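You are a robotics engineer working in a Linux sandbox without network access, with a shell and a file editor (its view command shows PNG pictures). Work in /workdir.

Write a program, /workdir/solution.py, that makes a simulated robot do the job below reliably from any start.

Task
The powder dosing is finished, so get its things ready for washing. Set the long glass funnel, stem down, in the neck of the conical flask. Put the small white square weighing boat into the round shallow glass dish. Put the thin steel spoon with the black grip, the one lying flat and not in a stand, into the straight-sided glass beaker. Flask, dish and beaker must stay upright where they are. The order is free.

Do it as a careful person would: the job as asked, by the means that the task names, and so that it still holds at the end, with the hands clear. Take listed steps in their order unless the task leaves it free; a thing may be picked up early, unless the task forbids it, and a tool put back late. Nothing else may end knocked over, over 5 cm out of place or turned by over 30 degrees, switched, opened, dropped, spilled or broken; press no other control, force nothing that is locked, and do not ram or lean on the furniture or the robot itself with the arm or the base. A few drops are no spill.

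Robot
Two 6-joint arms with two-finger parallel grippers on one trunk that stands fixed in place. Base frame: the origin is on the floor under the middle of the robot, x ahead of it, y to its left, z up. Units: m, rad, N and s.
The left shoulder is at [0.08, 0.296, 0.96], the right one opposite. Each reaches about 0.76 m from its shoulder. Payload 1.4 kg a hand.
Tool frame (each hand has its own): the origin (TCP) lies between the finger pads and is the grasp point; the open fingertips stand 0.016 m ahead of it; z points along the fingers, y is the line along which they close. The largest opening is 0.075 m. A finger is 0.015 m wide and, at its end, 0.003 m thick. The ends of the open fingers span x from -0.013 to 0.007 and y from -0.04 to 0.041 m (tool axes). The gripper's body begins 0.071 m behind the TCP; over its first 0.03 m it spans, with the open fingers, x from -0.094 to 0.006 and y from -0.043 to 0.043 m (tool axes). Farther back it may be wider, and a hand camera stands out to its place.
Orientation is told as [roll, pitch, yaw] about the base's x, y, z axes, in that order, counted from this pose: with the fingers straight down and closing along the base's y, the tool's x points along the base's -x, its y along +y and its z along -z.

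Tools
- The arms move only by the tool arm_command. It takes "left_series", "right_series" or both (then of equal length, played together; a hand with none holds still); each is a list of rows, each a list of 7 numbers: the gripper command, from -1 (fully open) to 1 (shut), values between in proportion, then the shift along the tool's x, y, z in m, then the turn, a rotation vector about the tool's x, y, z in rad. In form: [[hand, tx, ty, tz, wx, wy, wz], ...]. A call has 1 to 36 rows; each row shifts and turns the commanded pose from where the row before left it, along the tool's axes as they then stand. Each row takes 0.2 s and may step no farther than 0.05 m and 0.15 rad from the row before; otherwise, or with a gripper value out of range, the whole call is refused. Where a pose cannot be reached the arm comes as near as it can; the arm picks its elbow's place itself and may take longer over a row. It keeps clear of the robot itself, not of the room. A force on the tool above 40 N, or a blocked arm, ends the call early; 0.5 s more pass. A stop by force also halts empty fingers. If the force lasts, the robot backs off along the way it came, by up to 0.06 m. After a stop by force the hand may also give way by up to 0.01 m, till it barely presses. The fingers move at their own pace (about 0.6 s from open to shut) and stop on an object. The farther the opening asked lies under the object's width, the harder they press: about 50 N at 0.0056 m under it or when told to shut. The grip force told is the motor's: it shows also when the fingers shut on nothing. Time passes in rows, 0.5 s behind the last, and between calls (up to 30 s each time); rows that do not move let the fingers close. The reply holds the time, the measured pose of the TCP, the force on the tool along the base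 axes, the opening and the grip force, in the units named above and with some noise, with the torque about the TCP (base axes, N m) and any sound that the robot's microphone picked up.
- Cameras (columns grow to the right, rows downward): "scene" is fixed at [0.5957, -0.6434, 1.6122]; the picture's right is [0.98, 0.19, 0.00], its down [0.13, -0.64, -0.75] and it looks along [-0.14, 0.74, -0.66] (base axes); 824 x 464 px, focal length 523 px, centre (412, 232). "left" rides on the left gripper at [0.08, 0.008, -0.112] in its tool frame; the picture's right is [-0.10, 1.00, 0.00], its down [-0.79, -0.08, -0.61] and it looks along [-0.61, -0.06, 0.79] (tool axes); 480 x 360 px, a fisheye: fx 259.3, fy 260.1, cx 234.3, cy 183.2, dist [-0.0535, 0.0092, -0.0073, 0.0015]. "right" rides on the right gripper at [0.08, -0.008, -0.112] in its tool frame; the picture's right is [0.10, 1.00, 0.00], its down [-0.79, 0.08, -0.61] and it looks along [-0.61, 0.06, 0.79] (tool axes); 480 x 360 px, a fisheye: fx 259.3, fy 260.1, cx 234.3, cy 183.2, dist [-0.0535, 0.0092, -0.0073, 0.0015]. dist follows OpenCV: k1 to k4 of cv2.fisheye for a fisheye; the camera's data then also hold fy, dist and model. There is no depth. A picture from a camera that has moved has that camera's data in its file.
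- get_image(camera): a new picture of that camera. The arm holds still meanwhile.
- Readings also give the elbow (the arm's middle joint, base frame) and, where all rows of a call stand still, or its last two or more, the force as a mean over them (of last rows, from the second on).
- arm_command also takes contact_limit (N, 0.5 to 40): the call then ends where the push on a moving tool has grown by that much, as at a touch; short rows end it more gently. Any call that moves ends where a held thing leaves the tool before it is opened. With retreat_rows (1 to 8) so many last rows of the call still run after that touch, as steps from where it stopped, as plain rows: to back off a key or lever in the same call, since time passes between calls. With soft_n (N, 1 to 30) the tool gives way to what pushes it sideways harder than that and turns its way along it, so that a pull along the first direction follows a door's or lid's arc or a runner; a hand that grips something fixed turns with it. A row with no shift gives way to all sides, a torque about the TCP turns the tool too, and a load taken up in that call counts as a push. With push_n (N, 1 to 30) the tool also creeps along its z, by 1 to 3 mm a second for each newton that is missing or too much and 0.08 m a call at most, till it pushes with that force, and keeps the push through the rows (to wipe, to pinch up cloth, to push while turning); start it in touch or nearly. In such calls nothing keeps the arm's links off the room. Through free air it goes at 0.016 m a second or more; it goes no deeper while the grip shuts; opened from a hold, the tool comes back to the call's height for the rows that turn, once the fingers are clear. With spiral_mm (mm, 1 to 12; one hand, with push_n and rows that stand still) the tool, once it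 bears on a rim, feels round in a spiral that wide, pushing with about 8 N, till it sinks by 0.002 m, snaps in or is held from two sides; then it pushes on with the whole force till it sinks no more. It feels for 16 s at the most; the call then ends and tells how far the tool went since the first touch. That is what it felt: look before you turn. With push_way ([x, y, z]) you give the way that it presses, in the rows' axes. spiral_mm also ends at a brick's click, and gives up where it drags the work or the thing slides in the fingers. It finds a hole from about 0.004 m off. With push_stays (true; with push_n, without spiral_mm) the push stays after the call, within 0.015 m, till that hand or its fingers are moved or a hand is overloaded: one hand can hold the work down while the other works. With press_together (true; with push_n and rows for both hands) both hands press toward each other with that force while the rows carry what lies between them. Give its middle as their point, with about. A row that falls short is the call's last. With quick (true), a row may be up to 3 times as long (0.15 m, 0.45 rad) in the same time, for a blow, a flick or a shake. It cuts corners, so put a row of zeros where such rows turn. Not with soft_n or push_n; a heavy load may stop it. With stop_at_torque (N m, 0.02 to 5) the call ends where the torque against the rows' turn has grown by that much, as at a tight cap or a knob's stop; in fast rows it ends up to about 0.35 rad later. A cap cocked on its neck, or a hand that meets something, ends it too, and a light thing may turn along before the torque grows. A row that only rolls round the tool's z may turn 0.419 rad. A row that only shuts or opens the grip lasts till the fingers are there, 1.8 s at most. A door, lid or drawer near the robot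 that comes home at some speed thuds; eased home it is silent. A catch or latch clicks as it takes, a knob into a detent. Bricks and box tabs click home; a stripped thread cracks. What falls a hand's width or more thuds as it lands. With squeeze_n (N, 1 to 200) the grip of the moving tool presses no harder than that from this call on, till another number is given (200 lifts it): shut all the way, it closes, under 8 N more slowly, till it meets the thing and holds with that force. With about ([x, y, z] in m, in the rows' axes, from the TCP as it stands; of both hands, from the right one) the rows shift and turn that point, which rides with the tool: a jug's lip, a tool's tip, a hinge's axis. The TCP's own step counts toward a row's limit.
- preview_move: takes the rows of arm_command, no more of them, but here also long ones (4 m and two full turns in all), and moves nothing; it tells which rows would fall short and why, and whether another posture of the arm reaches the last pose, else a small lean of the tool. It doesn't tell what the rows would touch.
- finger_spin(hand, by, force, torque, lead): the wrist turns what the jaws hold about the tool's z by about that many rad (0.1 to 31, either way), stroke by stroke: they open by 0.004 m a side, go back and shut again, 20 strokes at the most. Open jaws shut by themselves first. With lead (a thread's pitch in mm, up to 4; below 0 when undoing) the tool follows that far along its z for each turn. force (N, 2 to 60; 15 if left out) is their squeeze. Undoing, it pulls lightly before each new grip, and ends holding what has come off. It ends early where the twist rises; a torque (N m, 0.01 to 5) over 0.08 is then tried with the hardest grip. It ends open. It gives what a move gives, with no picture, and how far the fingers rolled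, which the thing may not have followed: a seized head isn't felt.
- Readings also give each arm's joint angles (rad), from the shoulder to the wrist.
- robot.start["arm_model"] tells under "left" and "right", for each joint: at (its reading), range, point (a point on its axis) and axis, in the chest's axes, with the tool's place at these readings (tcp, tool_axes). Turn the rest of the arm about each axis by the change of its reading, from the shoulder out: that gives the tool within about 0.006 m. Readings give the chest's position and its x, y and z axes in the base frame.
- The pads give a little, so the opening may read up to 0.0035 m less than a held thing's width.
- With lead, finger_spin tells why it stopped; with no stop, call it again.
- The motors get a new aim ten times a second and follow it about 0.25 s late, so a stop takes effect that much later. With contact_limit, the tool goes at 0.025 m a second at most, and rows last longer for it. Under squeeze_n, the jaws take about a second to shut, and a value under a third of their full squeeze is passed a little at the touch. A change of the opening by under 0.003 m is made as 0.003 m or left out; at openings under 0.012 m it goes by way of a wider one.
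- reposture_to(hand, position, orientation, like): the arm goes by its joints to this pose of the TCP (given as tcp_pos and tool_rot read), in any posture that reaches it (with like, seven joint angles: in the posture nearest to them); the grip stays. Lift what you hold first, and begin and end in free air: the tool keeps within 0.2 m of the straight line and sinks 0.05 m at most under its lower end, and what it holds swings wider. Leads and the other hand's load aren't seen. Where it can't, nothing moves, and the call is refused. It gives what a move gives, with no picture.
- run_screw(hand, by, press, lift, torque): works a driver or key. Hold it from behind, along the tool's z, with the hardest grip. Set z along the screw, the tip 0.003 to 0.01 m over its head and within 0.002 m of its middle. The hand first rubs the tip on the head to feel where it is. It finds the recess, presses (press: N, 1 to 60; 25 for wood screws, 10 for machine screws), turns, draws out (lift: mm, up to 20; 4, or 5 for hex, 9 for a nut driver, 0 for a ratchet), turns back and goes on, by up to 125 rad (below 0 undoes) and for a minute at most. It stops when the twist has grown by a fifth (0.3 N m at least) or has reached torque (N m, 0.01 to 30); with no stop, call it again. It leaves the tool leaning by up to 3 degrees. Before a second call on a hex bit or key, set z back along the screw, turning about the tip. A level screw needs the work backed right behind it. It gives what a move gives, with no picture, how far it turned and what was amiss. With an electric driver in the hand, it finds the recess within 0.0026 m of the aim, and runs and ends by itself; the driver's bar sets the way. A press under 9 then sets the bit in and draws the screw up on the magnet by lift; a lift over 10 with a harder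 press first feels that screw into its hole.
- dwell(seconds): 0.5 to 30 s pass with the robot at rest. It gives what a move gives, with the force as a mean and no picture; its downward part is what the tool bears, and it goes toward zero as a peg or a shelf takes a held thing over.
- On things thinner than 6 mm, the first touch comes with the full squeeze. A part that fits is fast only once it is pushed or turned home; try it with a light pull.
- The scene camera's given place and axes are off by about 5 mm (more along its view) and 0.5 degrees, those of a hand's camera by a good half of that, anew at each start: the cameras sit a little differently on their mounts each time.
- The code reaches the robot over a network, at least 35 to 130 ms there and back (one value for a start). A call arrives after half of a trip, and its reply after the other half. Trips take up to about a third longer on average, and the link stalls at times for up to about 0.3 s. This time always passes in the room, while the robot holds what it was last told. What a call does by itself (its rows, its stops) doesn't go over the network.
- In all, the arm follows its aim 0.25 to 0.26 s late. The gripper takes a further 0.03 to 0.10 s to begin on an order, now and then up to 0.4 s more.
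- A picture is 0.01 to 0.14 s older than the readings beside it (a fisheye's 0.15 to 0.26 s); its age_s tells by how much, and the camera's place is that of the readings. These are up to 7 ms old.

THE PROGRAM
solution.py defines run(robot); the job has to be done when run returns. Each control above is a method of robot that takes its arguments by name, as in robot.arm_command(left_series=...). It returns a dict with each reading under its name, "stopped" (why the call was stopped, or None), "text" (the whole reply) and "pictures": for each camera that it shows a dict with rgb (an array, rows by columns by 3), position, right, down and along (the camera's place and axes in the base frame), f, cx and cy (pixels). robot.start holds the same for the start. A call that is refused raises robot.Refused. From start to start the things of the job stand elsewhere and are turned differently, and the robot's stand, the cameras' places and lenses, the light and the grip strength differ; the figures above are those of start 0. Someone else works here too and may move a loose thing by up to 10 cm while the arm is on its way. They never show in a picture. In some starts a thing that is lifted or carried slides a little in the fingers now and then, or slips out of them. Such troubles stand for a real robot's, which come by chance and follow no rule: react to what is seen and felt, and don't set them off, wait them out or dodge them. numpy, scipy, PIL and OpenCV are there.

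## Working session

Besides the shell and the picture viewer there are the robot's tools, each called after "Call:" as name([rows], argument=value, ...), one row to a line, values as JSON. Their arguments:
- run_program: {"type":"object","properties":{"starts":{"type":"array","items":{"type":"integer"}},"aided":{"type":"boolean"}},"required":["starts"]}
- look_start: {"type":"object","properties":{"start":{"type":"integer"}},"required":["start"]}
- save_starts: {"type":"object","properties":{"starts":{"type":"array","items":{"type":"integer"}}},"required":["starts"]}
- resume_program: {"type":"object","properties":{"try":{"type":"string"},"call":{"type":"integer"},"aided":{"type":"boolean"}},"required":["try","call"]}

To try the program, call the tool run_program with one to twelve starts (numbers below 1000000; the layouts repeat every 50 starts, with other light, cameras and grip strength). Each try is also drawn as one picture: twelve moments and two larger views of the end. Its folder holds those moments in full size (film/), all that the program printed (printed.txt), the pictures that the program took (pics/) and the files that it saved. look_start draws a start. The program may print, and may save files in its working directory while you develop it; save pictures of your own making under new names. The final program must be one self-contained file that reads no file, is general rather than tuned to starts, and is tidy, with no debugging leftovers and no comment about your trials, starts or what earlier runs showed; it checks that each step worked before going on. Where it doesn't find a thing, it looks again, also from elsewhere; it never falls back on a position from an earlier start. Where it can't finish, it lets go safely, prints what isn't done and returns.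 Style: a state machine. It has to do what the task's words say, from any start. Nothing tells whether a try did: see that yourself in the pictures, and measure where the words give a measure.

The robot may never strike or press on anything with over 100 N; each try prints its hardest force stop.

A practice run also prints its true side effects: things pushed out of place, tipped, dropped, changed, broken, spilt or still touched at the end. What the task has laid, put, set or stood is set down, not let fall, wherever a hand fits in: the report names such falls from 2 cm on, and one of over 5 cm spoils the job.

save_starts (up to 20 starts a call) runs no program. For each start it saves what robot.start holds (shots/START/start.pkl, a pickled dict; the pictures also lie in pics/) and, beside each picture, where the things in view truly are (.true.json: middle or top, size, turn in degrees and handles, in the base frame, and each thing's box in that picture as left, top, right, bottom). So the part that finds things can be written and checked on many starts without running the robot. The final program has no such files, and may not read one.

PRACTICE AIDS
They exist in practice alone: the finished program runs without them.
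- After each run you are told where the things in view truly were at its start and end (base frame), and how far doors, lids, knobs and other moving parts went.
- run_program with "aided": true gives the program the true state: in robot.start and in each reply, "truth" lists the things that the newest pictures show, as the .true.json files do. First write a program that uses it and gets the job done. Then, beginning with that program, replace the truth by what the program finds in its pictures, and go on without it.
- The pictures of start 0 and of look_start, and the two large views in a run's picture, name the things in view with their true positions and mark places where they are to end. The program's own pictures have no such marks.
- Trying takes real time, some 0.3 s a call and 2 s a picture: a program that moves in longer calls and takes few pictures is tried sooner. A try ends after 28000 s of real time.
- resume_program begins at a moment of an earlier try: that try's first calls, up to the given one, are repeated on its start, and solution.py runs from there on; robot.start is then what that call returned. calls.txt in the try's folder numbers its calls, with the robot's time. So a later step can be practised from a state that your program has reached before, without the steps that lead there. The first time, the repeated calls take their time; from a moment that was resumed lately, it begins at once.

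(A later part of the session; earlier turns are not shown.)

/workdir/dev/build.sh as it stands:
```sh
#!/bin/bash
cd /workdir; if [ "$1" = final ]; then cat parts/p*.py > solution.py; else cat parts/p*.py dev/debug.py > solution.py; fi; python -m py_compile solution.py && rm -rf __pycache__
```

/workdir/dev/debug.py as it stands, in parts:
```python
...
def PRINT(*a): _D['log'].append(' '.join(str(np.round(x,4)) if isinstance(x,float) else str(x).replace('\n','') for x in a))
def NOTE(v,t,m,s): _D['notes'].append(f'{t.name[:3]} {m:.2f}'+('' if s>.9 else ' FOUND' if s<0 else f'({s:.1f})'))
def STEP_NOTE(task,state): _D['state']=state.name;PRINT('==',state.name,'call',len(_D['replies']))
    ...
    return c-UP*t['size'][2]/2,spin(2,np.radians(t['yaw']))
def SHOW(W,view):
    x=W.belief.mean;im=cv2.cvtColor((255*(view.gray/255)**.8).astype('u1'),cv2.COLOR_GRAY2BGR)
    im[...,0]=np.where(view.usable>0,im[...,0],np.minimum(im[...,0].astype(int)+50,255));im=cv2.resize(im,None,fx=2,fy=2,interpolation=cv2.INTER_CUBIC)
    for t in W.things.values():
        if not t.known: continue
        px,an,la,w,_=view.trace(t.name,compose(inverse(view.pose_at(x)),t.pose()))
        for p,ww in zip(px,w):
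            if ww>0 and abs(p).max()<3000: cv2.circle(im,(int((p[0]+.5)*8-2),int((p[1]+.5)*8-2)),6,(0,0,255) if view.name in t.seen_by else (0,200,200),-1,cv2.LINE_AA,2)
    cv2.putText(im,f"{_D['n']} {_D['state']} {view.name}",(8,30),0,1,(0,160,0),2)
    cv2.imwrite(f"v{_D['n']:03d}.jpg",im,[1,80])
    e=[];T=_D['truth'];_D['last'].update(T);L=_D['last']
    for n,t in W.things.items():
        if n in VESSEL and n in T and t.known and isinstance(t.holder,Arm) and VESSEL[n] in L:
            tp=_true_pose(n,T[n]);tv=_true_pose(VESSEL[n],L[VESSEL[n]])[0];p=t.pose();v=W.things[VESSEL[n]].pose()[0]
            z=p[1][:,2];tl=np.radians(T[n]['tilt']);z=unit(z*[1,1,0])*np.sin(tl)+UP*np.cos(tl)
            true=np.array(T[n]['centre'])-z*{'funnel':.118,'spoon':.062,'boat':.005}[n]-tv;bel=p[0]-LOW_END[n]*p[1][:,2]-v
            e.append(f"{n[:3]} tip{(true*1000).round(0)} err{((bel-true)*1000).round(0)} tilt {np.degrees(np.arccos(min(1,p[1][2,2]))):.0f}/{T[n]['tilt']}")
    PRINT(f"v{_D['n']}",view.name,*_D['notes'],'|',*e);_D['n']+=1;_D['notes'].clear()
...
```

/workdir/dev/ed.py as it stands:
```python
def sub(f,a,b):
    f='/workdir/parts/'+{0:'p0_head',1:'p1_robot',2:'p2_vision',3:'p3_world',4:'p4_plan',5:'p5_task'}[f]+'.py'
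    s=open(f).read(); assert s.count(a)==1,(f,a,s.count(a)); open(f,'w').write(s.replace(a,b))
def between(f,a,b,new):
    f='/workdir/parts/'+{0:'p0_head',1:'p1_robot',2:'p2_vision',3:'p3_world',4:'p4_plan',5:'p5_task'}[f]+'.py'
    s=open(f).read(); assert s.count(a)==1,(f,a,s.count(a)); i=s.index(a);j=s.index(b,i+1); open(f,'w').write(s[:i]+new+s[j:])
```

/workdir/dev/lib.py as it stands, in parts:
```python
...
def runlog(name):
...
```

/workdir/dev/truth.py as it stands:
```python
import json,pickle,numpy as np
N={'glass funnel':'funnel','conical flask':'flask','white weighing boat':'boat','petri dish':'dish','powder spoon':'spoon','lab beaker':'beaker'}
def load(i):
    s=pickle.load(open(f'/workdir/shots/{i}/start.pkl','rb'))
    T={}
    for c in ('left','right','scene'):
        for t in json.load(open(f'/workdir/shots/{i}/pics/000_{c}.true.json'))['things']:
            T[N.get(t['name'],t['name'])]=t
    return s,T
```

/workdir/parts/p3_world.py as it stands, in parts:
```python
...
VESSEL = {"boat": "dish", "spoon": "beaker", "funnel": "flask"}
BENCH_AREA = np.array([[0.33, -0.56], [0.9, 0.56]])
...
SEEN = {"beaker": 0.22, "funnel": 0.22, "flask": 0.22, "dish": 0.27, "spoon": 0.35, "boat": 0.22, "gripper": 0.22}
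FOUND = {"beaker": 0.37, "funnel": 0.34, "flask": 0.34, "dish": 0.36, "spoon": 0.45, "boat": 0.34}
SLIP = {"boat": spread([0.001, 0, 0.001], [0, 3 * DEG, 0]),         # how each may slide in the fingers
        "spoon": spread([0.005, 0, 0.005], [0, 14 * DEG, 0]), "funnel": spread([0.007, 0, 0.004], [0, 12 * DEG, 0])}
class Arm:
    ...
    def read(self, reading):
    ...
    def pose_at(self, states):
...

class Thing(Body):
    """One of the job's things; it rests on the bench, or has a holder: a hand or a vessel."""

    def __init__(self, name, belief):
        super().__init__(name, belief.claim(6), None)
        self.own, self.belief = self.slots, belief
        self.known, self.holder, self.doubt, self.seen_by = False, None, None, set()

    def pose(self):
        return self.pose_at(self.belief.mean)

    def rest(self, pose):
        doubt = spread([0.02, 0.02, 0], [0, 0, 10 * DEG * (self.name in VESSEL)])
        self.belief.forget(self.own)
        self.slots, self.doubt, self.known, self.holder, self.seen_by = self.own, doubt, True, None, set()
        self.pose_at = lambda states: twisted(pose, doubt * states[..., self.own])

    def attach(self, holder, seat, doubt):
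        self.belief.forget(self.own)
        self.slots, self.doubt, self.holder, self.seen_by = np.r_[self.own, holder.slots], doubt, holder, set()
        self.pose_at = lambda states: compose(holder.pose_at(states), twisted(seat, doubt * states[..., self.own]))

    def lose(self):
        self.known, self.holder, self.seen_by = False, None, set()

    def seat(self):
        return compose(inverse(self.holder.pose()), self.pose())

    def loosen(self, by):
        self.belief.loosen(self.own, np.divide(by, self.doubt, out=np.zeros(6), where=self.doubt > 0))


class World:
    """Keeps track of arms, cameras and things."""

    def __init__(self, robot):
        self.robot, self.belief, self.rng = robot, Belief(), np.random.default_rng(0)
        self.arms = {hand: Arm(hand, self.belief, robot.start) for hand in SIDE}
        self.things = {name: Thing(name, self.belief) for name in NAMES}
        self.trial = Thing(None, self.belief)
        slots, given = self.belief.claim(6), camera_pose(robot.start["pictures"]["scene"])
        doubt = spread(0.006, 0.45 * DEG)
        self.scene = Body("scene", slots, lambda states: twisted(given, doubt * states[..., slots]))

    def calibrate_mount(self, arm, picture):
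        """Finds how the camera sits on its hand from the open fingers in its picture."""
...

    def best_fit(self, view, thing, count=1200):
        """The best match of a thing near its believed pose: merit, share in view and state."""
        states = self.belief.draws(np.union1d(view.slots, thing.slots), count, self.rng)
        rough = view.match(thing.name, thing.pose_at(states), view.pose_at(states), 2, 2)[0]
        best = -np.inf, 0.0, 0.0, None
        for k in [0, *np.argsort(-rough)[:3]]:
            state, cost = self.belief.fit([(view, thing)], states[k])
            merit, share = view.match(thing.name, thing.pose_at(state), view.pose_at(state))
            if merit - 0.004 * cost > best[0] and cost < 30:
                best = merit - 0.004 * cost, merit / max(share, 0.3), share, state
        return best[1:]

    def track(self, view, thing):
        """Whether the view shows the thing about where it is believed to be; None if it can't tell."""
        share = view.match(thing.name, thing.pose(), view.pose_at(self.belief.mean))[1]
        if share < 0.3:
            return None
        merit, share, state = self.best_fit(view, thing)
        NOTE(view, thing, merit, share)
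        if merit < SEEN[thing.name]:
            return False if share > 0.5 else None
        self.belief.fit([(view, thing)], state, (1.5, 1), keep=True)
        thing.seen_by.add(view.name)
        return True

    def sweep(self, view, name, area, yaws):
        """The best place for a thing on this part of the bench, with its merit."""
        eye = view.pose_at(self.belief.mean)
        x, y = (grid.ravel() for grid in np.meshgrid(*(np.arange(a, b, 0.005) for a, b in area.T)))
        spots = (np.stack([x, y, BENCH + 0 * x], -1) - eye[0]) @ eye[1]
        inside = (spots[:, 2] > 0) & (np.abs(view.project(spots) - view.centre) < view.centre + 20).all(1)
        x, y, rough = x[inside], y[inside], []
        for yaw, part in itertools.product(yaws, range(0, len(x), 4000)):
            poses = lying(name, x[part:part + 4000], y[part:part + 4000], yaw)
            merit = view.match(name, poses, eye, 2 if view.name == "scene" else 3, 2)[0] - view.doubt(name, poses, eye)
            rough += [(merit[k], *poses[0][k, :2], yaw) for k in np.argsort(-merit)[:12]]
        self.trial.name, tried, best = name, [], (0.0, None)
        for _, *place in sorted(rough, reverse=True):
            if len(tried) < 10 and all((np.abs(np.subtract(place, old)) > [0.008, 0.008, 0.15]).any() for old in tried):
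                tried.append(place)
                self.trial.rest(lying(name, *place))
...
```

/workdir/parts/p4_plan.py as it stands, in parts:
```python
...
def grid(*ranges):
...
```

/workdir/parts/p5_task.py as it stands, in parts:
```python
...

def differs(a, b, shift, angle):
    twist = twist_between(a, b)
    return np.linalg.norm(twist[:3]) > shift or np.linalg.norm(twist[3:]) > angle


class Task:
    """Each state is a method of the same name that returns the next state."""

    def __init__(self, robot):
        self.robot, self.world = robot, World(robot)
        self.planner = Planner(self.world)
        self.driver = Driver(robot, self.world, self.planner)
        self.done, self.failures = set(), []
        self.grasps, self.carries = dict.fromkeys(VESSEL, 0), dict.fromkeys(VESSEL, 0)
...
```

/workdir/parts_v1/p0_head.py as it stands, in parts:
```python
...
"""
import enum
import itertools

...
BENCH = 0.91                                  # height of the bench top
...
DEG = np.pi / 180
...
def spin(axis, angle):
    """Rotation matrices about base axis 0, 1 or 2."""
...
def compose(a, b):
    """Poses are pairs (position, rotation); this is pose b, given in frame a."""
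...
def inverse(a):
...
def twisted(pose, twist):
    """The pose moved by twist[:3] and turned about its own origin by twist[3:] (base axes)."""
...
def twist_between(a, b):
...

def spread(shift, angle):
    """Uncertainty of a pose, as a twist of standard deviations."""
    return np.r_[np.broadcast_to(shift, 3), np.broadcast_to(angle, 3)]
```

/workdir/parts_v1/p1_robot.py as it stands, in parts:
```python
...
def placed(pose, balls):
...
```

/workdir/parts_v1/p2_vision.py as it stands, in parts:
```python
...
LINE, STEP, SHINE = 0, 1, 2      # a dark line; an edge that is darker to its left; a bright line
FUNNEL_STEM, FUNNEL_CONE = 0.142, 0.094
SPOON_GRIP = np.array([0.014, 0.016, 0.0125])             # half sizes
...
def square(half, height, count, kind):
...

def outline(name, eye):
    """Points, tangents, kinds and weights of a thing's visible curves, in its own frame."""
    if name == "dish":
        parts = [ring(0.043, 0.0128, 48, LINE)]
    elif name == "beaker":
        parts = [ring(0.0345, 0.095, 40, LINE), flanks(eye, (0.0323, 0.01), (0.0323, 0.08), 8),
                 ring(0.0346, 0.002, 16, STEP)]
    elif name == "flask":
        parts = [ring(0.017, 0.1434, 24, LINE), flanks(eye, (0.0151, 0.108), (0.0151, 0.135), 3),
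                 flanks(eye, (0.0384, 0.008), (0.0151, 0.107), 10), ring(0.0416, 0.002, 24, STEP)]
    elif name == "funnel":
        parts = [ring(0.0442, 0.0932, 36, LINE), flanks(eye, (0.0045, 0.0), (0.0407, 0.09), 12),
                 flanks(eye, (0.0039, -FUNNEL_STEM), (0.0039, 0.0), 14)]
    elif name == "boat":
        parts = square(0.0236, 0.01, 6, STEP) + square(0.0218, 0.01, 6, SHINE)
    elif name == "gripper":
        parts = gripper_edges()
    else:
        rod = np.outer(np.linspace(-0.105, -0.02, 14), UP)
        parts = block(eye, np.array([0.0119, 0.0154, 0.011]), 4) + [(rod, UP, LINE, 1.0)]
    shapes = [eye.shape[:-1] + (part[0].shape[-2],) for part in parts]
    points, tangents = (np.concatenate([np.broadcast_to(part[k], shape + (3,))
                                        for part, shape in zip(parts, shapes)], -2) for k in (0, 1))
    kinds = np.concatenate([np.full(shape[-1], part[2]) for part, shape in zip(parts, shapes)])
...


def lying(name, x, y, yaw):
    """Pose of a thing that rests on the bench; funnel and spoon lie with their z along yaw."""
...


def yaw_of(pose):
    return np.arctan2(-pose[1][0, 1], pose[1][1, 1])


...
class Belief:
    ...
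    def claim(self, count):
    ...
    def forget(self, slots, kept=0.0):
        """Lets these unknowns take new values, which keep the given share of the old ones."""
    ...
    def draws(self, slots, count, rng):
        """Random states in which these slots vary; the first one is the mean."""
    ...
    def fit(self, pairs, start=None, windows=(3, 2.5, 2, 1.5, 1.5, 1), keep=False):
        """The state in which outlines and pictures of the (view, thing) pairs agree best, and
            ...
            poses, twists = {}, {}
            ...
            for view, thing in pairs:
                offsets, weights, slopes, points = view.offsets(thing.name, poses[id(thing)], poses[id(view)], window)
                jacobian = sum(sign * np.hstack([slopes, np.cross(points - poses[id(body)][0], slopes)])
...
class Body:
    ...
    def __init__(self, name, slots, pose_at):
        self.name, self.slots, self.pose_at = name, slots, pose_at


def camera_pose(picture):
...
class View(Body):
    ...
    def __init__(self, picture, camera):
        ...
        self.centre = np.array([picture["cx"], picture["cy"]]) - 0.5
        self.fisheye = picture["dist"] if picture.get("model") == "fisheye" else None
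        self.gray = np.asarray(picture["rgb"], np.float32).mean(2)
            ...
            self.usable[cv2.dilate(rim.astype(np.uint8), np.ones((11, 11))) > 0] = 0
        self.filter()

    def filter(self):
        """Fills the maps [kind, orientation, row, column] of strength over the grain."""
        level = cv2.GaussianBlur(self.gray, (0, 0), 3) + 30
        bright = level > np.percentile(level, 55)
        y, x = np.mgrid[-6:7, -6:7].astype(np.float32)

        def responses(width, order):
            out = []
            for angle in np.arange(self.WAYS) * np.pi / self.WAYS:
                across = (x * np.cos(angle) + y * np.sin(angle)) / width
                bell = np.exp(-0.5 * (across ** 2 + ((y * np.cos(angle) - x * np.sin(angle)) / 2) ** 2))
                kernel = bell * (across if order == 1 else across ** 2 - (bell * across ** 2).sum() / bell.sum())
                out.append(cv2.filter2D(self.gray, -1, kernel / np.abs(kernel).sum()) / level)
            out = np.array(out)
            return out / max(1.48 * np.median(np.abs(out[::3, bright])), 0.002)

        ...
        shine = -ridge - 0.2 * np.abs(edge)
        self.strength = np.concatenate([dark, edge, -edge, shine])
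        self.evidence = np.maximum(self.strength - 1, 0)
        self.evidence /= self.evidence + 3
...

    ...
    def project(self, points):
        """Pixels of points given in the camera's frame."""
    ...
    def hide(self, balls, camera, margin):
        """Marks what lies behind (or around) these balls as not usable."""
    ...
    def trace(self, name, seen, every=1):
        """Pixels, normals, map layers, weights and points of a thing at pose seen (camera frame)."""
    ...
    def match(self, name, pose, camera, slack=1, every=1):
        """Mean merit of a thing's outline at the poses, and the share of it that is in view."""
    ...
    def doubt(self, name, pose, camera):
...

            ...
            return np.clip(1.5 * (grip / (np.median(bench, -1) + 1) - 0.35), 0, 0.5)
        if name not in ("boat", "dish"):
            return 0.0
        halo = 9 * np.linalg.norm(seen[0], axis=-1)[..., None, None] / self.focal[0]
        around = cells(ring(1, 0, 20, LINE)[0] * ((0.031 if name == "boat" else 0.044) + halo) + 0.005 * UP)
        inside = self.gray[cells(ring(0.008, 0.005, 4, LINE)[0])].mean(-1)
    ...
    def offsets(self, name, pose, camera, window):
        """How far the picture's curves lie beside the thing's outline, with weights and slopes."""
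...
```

View /workdir/dev/z.png

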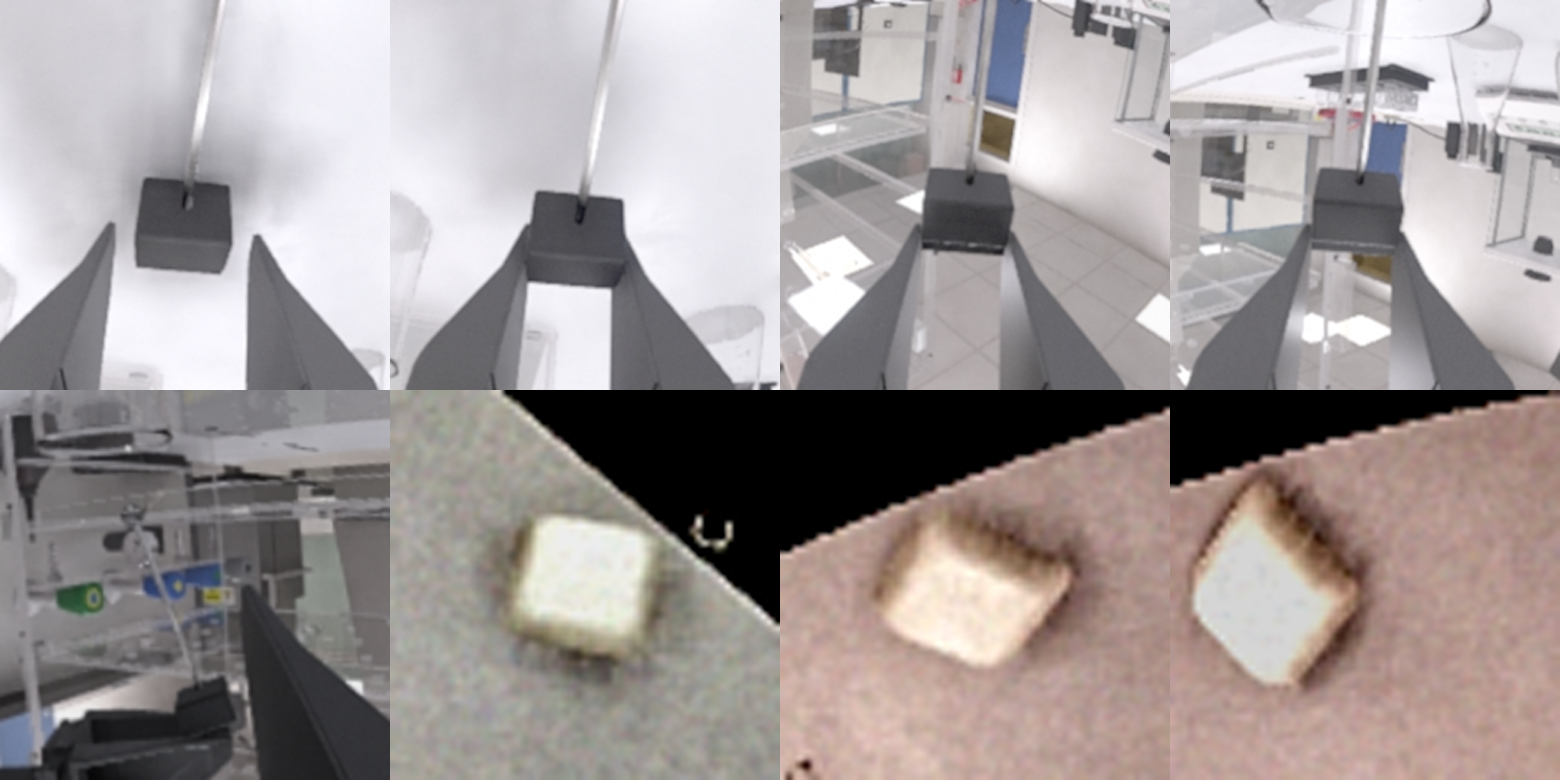

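```bash
cd /workdir/dev && python - <<'E'
from ed import *
sub(0,'''def spread(shift, angle):''','''def differs(a, b, shift, angle):
    twist = twist_between(a, b)
    return np.linalg.norm(twist[:3]) > shift or np.linalg.norm(twist[3:]) > angle


def spread(shift, angle):''')
between(5,'def differs(','class Task:','')
# ---- vision
sub(2,'''    elif name == "gripper":
''','''    elif name == "upturned boat":
        parts = square(UB[0], 0.01, 8, STEP) + square(UB[1], UB[2], 4, UB[3])
    elif name == "gripper":
''')
sub(2,'def outline(name, eye):','UB=[0.02,0.0236,0.0,LINE]\ndef outline(name, eye):')
between(2,'def lying(name, x, y, yaw):','def yaw_of','''# How things rest on the bench: outline, height and tilt of their frame. The second way follows a fall.
POSTURES = {"boat": (("boat", 0.0, 0), ("upturned boat", 0.0, 0)),
            "spoon": (("spoon", SPOON_GRIP[0], 90), ("spoon", SPOON_GRIP[2], 180)),
            "funnel": (("funnel", 0.0285, 80), ("funnel", FUNNEL_CONE, 180)),
            **{name: ((name, 0.0, 0),) for name in ("dish", "beaker", "flask")}}


def resting(posture, x, y, yaw):
    """Poses of a thing on the bench; a funnel or spoon that lies has its z along yaw."""
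    x, y, yaw = np.broadcast_arrays(x, y, yaw)
    return np.stack([x, y, BENCH + posture[1] + 0 * x], -1), spin(2, yaw) @ spin(1, posture[2] * DEG)


''')
sub(2,'view.offsets(thing.name, poses','view.offsets(thing.shape, poses')
sub(2,'''        self.name, self.slots, self.pose_at = name, slots, pose_at
''','''        self.name, self.shape, self.slots, self.pose_at = name, name, slots, pose_at
''')
sub(2,'''        self.fisheye = picture["dist"] if''','''        self.standpoint = camera_pose(picture)
        self.fisheye = picture["dist"] if''')
between(2,'''        self.filter()

''','''        level = cv2''','''        self.filter()

    def against(self, backdrop):
        """This view without the fine detail that an earlier one from the same place showed too."""
        if backdrop is None or differs(self.standpoint, backdrop.standpoint, 0.0005, 0.1 * DEG):
            return self
        view = copy.copy(self)
        view.usable = self.usable & backdrop.usable
        gain = np.median(((self.gray + 1) / (backdrop.gray + 1))[view.usable > 0])
        view.gray = np.maximum(self.gray - gain * (backdrop.gray - cv2.GaussianBlur(backdrop.gray, (0, 0), 6)), 0)
        view.filter(any_line=True)
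        return view

    def filter(self, any_line=False):
        """Fills the maps [kind, orientation, row, column] of strength over the grain."""
''')
sub(2,'''        self.strength = np.concatenate([dark, edge, -edge, shine])
''','''        self.strength = np.concatenate([np.maximum(dark, shine) if any_line else dark, edge, -edge, shine])
''')
sub(0,'import enum\n','import copy\nimport enum\n')
sub(2,'''        if name not in ("boat", "dish"):
''','''        if name not in ("boat", "upturned boat", "dish"):
''')
sub(2,'(0.031 if name == "boat" else 0.044)','(0.044 if name == "dish" else 0.031)')
# ---- world
between(3,'class Thing(Body):','    def seat(self):','''class Thing(Body):
    """One of the job's things; it rests on the bench, or has a holder: a hand or a vessel."""

    def __init__(self, name, belief):
        super().__init__(name, belief.claim(6), None)
        self.own, self.belief, self.holder, self.doubt = self.slots, belief, None, None
        self.known, self.sought, self.fallen = False, True, False
        self.sightings = {}             # whether each camera's newest picture shows it; None if it can't tell
        self.backdrops = {}             # views from before it came to its holder's place

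    def pose(self):
        return self.pose_at(self.belief.mean)

    def seen(self):
        return True in self.sightings.values()

    def missed(self):
        return False in self.sightings.values() and not self.seen()

    def rest(self, pose, shape):
        doubt = spread([0.02, 0.02, 0], [0, 0, 10 * DEG * (self.name in VESSEL)])
        self.belief.forget(self.own)
        self.slots, self.doubt, self.holder, self.sightings = self.own, doubt, None, {}
        self.shape, self.known = shape, True
        self.pose_at = lambda states: twisted(pose, doubt * states[..., self.own])

    def attach(self, holder, seat, doubt):
        self.belief.forget(self.own)
        self.slots, self.doubt, self.holder, self.sightings = np.r_[self.own, holder.slots], doubt, holder, {}
        self.pose_at = lambda states: compose(holder.pose_at(states), twisted(seat, doubt * states[..., self.own]))

    def lose(self):
        self.known, self.sought, self.holder, self.sightings = False, True, None, {}

''')
between(3,'''    def best_fit(''','''

DBG=[]''','''    def best_fit(self, view, thing, count=1200):
        """The best match of a thing near its believed pose: merit, share in view and state."""
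        states = self.belief.draws(np.union1d(view.slots, thing.slots), count, self.rng)
        rough = view.match(thing.shape, thing.pose_at(states), view.pose_at(states), 2, 2)[0]
        best = -np.inf, 0.0, 0.0, None
        for k in [0, *np.argsort(-rough)[:3]]:
            state, cost = self.belief.fit([(view, thing)], states[k])
            merit, share = view.match(thing.shape, thing.pose_at(state), view.pose_at(state))
            if merit - 0.004 * cost > best[0] and cost < 30:
                best = merit - 0.004 * cost, merit / max(share, 0.3), share, state
        return best[1:]

    def track(self, view, thing):
        """Whether the view shows the thing about where it is believed to be; None if it can't tell."""
        thing.sightings[view.name] = None
        if view.match(thing.shape, thing.pose(), view.pose_at(self.belief.mean))[1] >= 0.3:
            merit, share, state = self.best_fit(view, thing)
            NOTE(view, thing, merit, share)
            if merit >= SEEN[thing.name]:
                self.belief.fit([(view, thing)], state, (1.5, 1), keep=True)
                thing.sightings[view.name], thing.sought = True, False
            elif share > 0.5 or state is None:
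                thing.sightings[view.name] = False
        return thing.sightings[view.name]

    def sweep(self, view, posture, area, yaws):
        """The best place for a thing in this posture on this part of the bench, with its merit."""
        shape, eye = posture[0], view.pose_at(self.belief.mean)
        x, y = (grid.ravel() for grid in np.meshgrid(*(np.arange(a, b, 0.005) for a, b in area.T)))
        spots = (np.stack([x, y, BENCH + 0 * x], -1) - eye[0]) @ eye[1]
        inside = (spots[:, 2] > 0) & (np.abs(view.project(spots) - view.centre) < view.centre + 20).all(1)
        x, y, rough = x[inside], y[inside], []
        for yaw, part in itertools.product(yaws, range(0, len(x), 4000)):
            poses = resting(posture, x[part:part + 4000], y[part:part + 4000], yaw)
            merit = view.match(shape, poses, eye, 2 if view.name == "scene" else 3, 2)[0] - view.doubt(shape, poses, eye)
            rough += [(merit[k], *poses[0][k, :2], yaw) for k in np.argsort(-merit)[:12]]
        tried, best = [], (0.0, None)
        for _, *place in sorted(rough, reverse=True):
            if len(tried) < 10 and all((np.abs(np.subtract(place, old)) > [0.008, 0.008, 0.15]).any() for old in tried):
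                tried.append(place)
                self.trial.rest(resting(posture, *place), shape)
                state, cost = self.belief.fit([(view, self.trial)], windows=(4, 3, 2.5, 2, 1.5, 1))
                pose, camera = self.trial.pose_at(state), view.pose_at(state)
                merit, share = view.match(shape, pose, camera)
                merit = merit / max(share, 0.75) - view.doubt(shape, pose, camera) - 0.004 * cost
                DBG.append((merit, share, pose))
                if merit > best[0]:
                    best = merit, pose
        return best

    def find(self, view, thing):
        """Searches the bench in this view for a thing that is unknown or has left its place."""
        area, yaw = BENCH_AREA, 0.0
        if not thing.sought:
            area = np.clip(thing.pose()[0][:2] + [[-0.14], [0.14]], *BENCH_AREA)
            yaw = yaw_of(thing.pose())
        usable, eye = view.usable.copy(), view.pose_at(self.belief.mean)
        for other in self.things.values():
            if other is not thing and other.sightings.get(view.name):
                points = outline(other.shape, compose(inverse(other.pose()), eye)[0])[0]
                view.hide(placed(other.pose(), np.c_[points, np.full(len(points), 0.001)]), eye, 0)
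        finds = []
        for posture in POSTURES[thing.name][:1 + thing.fallen]:
            step = {"boat": 15, "spoon": 6 if posture[2] == 90 else 30, "funnel": 5 if posture[2] == 80 else 360}
            yaws = np.arange(0, 90 if thing.name == "boat" else 360, step.get(thing.name, 360))
            near = (np.cos(yaws * DEG) > 0.97) | (thing.name == "boat") | thing.fallen
            for some in (yaws[near], yaws[~near]):
                finds.append((*self.sweep(view, posture, area, yaw + some * DEG), posture[0]))
                if finds[-1][0] > FOUND[thing.name]:
                    break
        view.usable = usable
        merit, pose, shape = max(finds, key=lambda find: find[0])
        NOTE(view, thing, merit, -1 if merit > FOUND[thing.name] else -2)
        if merit > FOUND[thing.name]:
            thing.rest(pose, shape)
            self.track(view, thing)

    def study(self, camera, picture):
        """Takes in all that one picture shows, and returns its view."""
        view = self.view(camera, picture)
        own = self.arms.get(camera, False)            # a hand's camera can't tell how its load has slid
        missing = [thing for thing in self.things.values() if thing.known and thing.holder is not own]
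        missing.sort(key=lambda thing: thing.holder is not None)
        views = {thing: view.against(thing.backdrops.get(camera)) if thing.holder else view for thing in missing}
        for thing in missing:
            thing.loosen(spread(0.0004, 0.2 * DEG))
        for _ in range(2):
            missing = [thing for thing in missing if self.track(views[thing], thing) is False]
        for thing in self.things.values():
            if thing in missing and isinstance(thing.holder, Arm):
                thing.loosen(SLIP[thing.name])
                self.track(views[thing], thing)
            elif thing.sought or thing in missing and thing.holder is None:
                self.find(view, thing)
        SHOW(self, view, views)
        return view
''')
sub(3,'self.trial = Thing(None, self.belief)','self.trial = Thing("spoon", self.belief)')
s=open('debug.py').read()
s=s.replace("def SHOW(W,view):\n","def SHOW(W,view,views):\n    for t,v in views.items():\n        if isinstance(t.holder,Arm) and t.name!='boat': view=v\n")
s=s.replace("view.trace(t.name,","view.trace(t.shape,").replace("view.name in t.seen_by","t.sightings.get(view.name)")
s=s.replace("' FOUND' if s<0","' NOTFOUND' if s<-1.5 else ' FOUND' if s<0")
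open('debug.py','w').write(s)
E
cat > t23.py <<'E'
from lib import *
import lib,itertools
start,rep=runlog('007_start5')
class R: pass
R.start=start
W=World(R);W.study('scene',start['pictures']['scene'])
for a in W.arms.values(): W.calibrate_mount(a,start['pictures'][a.hand])
V=[];n=0
for k,a,x in rep:
    if k=='arm_command':
        for arm in W.arms.values(): arm.read(x)
        if x['stopped']: W.things['boat'].lose();W.things['boat'].sought=False
    else:
        n+=1
        if n>24: break
        c=a['camera'];v=W.study(c,x['pictures'][c])
        if n>=10 and (c!='scene' or n==10):
            e=v.pose_at(W.belief.mean);v.pose_at=lambda s,e=e:(e[0]+0*s[...,:3],e[1]+0*s[...,:1,None]);V.append((n,v))
for n,v in V:
    v.merit(1)
def score(ub):
    UB[:]=ub;out=[]
    for n,v in V:
        m,p=W.sweep(v,POSTURES['boat'][1],np.array([[.375,.08],[.4,.11]]),np.array([34*DEG]));out.append(m)
    return np.array(out)
print([(n,v.name) for n,v in V])
for ub in ([.02,.0236,0,LINE],[.019,.0236,0,LINE],[.021,.0236,0,LINE],[.02,.0245,0,LINE],[.02,.0225,0,LINE],[.02,.0236,0,STEP],[.02,.022,0,STEP],[.02,.02,.01,STEP],[.019,.019,.01,STEP],[.021,.021,.01,STEP]): print(ub,score(ub).round(2))
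E
python t23.py
```

```text
[(10, 'scene'), (11, 'left'), (12, 'right'), (13, 'left'), (15, 'right'), (17, 'right'), (19, 'right'), (21, 'left'), (23, 'right')]
[0.02, 0.0236, 0, 0] [0.49 0.43 0.43 0.47 0.12 0.37 0.42 0.42 0.  ]
[0.019, 0.0236, 0, 0] [0.49 0.43 0.41 0.44 0.13 0.37 0.44 0.42 0.  ]
[0.021, 0.0236, 0, 0] [0.47 0.43 0.42 0.43 0.11 0.35 0.29 0.42 0.  ]
[0.02, 0.0245, 0, 0] [0.49 0.43 0.42 0.46 0.11 0.37 0.43 0.42 0.  ]
[0.02, 0.0225, 0, 0] [0.49 0.45 0.43 0.46 0.13 0.37 0.41 0.41 0.  ]
[0.02, 0.0236, 0, 1] [0.5  0.43 0.39 0.47 0.07 0.36 0.42 0.4  0.  ]
[0.02, 0.022, 0, 1] [0.55 0.43 0.4  0.46 0.05 0.29 0.42 0.4  0.  ]
[0.02, 0.02, 0.01, 1] [0.57 0.56 0.58 0.58 0.16 0.54 0.5  0.54 0.  ]
[0.019, 0.019, 0.01, 1] [0.57 0.57 0.58 0.58 0.18 0.54 0.53 0.54 0.  ]
[0.021, 0.021, 0.01, 1] [0.54 0.54 0.57 0.57 0.17 0.53 0.44 0.53 0.  ]
```

```bash
cd /workdir; wc -l parts/*.py; cat parts/p0_head.py parts/p1_robot.py
```

```text
   85 parts/p0_head.py
   83 parts/p1_robot.py
  357 parts/p2_vision.py
  261 parts/p3_world.py
  227 parts/p4_plan.py
  398 parts/p5_task.py
 1411 total
"""Gets the powder dosing things ready for washing.

The funnel goes stem down into the flask, the weighing boat into the dish and the spoon into
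the beaker. Things are found by matching their outlines in the pictures, the same outlines tell
where the hands truly are, and every move is checked for reach and clearance before it is made.
"""
import copy
import enum
import itertools

import cv2
import numpy as np
from scipy.spatial.transform import Rotation

BENCH = 0.91                                  # height of the bench top
UP = np.array([0.0, 0.0, 1.0])
SIDE = {"left": 1, "right": -1}
DEG = np.pi / 180


# ---------------------------------------------------------------------------------- geometry

def turn(vector):
    """Rotation matrices of rotation vectors (any leading shape)."""
    vector = np.asarray(vector, float)
    return Rotation.from_rotvec(vector.reshape(-1, 3)).as_matrix().reshape(vector.shape + (3,))


def turn_of(matrix):
    return Rotation.from_matrix(matrix).as_rotvec()


def spin(axis, angle):
    """Rotation matrices about base axis 0, 1 or 2."""
    angle = np.asarray(angle, float)
    i, j = (axis + 1) % 3, (axis + 2) % 3
    out = np.zeros(angle.shape + (3, 3))
    out[..., axis, axis] = 1
    out[..., i, i] = out[..., j, j] = np.cos(angle)
    out[..., j, i] = np.sin(angle)
    out[..., i, j] = -out[..., j, i]
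    return out


def apply(matrix, vector):
    return np.einsum("...ij,...j->...i", matrix, vector)


def unit(vector):
    return vector / (np.linalg.norm(vector, axis=-1, keepdims=True) + 1e-12)


def compose(a, b):
    """Poses are pairs (position, rotation); this is pose b, given in frame a."""
    return a[0] + apply(a[1], b[0]), a[1] @ b[1]


def inverse(a):
    back = np.swapaxes(a[1], -1, -2)
    return -apply(back, a[0]), back


def shifted(pose, by):
    return pose[0] + by, pose[1]


def twisted(pose, twist):
    """The pose moved by twist[:3] and turned about its own origin by twist[3:] (base axes)."""
    return pose[0] + twist[..., :3], turn(twist[..., 3:]) @ pose[1]


def twist_between(a, b):
    return np.r_[b[0] - a[0], turn_of(b[1] @ a[1].T)]


def differs(a, b, shift, angle):
    twist = twist_between(a, b)
    return np.linalg.norm(twist[:3]) > shift or np.linalg.norm(twist[3:]) > angle


def spread(shift, angle):
    """Uncertainty of a pose, as a twist of standard deviations."""
    return np.r_[np.broadcast_to(shift, 3), np.broadcast_to(angle, 3)]


# --------------------------------------------------------------------------- the robot's body

FINGERS_DOWN = np.diag([-1.0, 1.0, -1.0])
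UPPER_ARM, FOREARM = np.array([0, 0, 0.264]), np.array([-0.06, 0, 0.245])
WRIST, HAND = np.array([0, 0, 0.074]), np.array([0.044, 0, 0.1664])
JOINT_LOW = np.array([-1.3, -1.536, 0.33, -1.536, -1.536, -2.059])
JOINT_HIGH = np.array([1.3, 2.059, 3.054, 1.536, 1.536, 2.059])
OPEN = 0.075


def tool_axes(yaw, tilt, roll=0.0):
    """Fingers down, then rolled about x, swung forward by tilt and turned by yaw."""
    return spin(2, yaw) @ spin(0, roll) @ spin(1, -np.asarray(tilt)) @ FINGERS_DOWN


def arm_root(hand):
    return np.array([0.06, 0.3 * SIDE[hand], 0.96])


def links(hand, joints):
    """Frames of upper arm, forearm, wrist and tool, for joint angles of any leading shape."""
    q = np.moveaxis(joints, -1, 0)
    swing = spin(2, q[0])
    upper = arm_root(hand) + 0.02 * swing[..., 0], swing @ spin(1, q[1])
    fore = compose(upper, (UPPER_ARM, spin(1, q[2])))
    wrist = compose(fore, (FOREARM, spin(1, q[3])))
    roll = compose(wrist, (WRIST, spin(0, q[4]) @ spin(2, q[5])))
    return upper, fore, wrist, compose(roll, (HAND, np.eye(3)))


def joints_for(hand, pose):
    """Joint angles of tool poses, and how far these lie inside the arm's reach (m; < 0: beyond)."""
    pivot = pose[0] - apply(pose[1], HAND) - arm_root(hand)
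    swing = np.arctan2(pivot[..., 1], pivot[..., 0])
    m = spin(2, -swing) @ pose[1]
    pitch = (np.arctan2(m[..., 0, 2], m[..., 2, 2]) + 1) % (2 * np.pi) - 1
    out = np.hypot(pivot[..., 0], pivot[..., 1]) - 0.02 - WRIST[2] * np.sin(pitch)
    up = pivot[..., 2] - WRIST[2] * np.cos(pitch)
    a, b, span = UPPER_ARM[2], np.linalg.norm(FOREARM), np.hypot(out, up)
    bend = np.arccos(np.clip((span ** 2 - a * a - b * b) / (2 * a * b), -1, 1))
    shoulder = np.arctan2(out, up) - np.arctan2(b * np.sin(bend), a + b * np.cos(bend))
    elbow = bend + np.arctan2(-FOREARM[0], FOREARM[2])
    joints = np.stack([swing, shoulder, elbow, pitch - shoulder - elbow,
                       -np.arcsin(np.clip(m[..., 1, 2], -1, 1)), np.arctan2(m[..., 1, 0], m[..., 1, 1])], -1)
    return joints, a + b - span


def joint_room(joints):
    """How far the joints are from their limits, as a length at the hand."""
    return 0.15 * np.minimum(joints - JOINT_LOW, JOINT_HIGH - joints).min(-1)


def beads(start, end, count):
    """Balls (x, y, z, radius) in a row."""
    return np.linspace(start, end, count)


def hand_balls(hand, opening):
    """The gripper with its camera, as balls in the tool frame."""
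    o, y = opening / 2, 0.008 * SIDE[hand]
    half = np.vstack([
        [[0.001, o + 0.002, 0.013, 0.003], [0.004, o + 0.002, 0.006, 0.003], [-0.005, o + 0.002, 0.006, 0.003]],
        beads([0.003, o + 0.003, -0.002, 0.004], [-0.002, o + 0.016, -0.056, 0.009], 6),
        beads([-0.010, o + 0.003, -0.002, 0.004], [-0.050, o + 0.012, -0.058, 0.012], 5),
        beads([-0.002, o + 0.016, -0.062, 0.011], [-0.083, o + 0.016, -0.062, 0.011], 6),
        beads([-0.006, 0.031, -0.084, 0.016], [-0.082, 0.031, -0.084, 0.016], 4)])
    return np.vstack([half, half * [1, -1, 1, 1],
                      beads([-0.009, 0, -0.085, 0.016], [-0.079, 0, -0.085, 0.016], 3),
                      beads([-0.044, 0, -0.11, 0.034], [-0.044, 0, -0.166, 0.034], 3),
                      beads([-0.005, 0, -0.125, 0.01], [0.068, y, -0.122, 0.01], 5),
                      [[0.087, y, -0.121, 0.017]]])


LINK_BALLS = (beads([0, 0, 0.08, 0.05], [0, 0, 0.264, 0.05], 5),
              beads([-0.05, 0, 0.02, 0.046], [-0.06, 0, 0.245, 0.04], 7),
              np.array([[-0.025, 0, 0.02, 0.034], [0.022, 0, 0.04, 0.032], [-0.06, 0, 0.074, 0.044]]))


def placed(pose, balls):
    centres = balls[:, :3] @ np.swapaxes(pose[1], -1, -2) + pose[0][..., None, :]
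    return np.concatenate([centres, np.broadcast_to(balls[:, 3:], centres.shape[:-1] + (1,))], -1)
```

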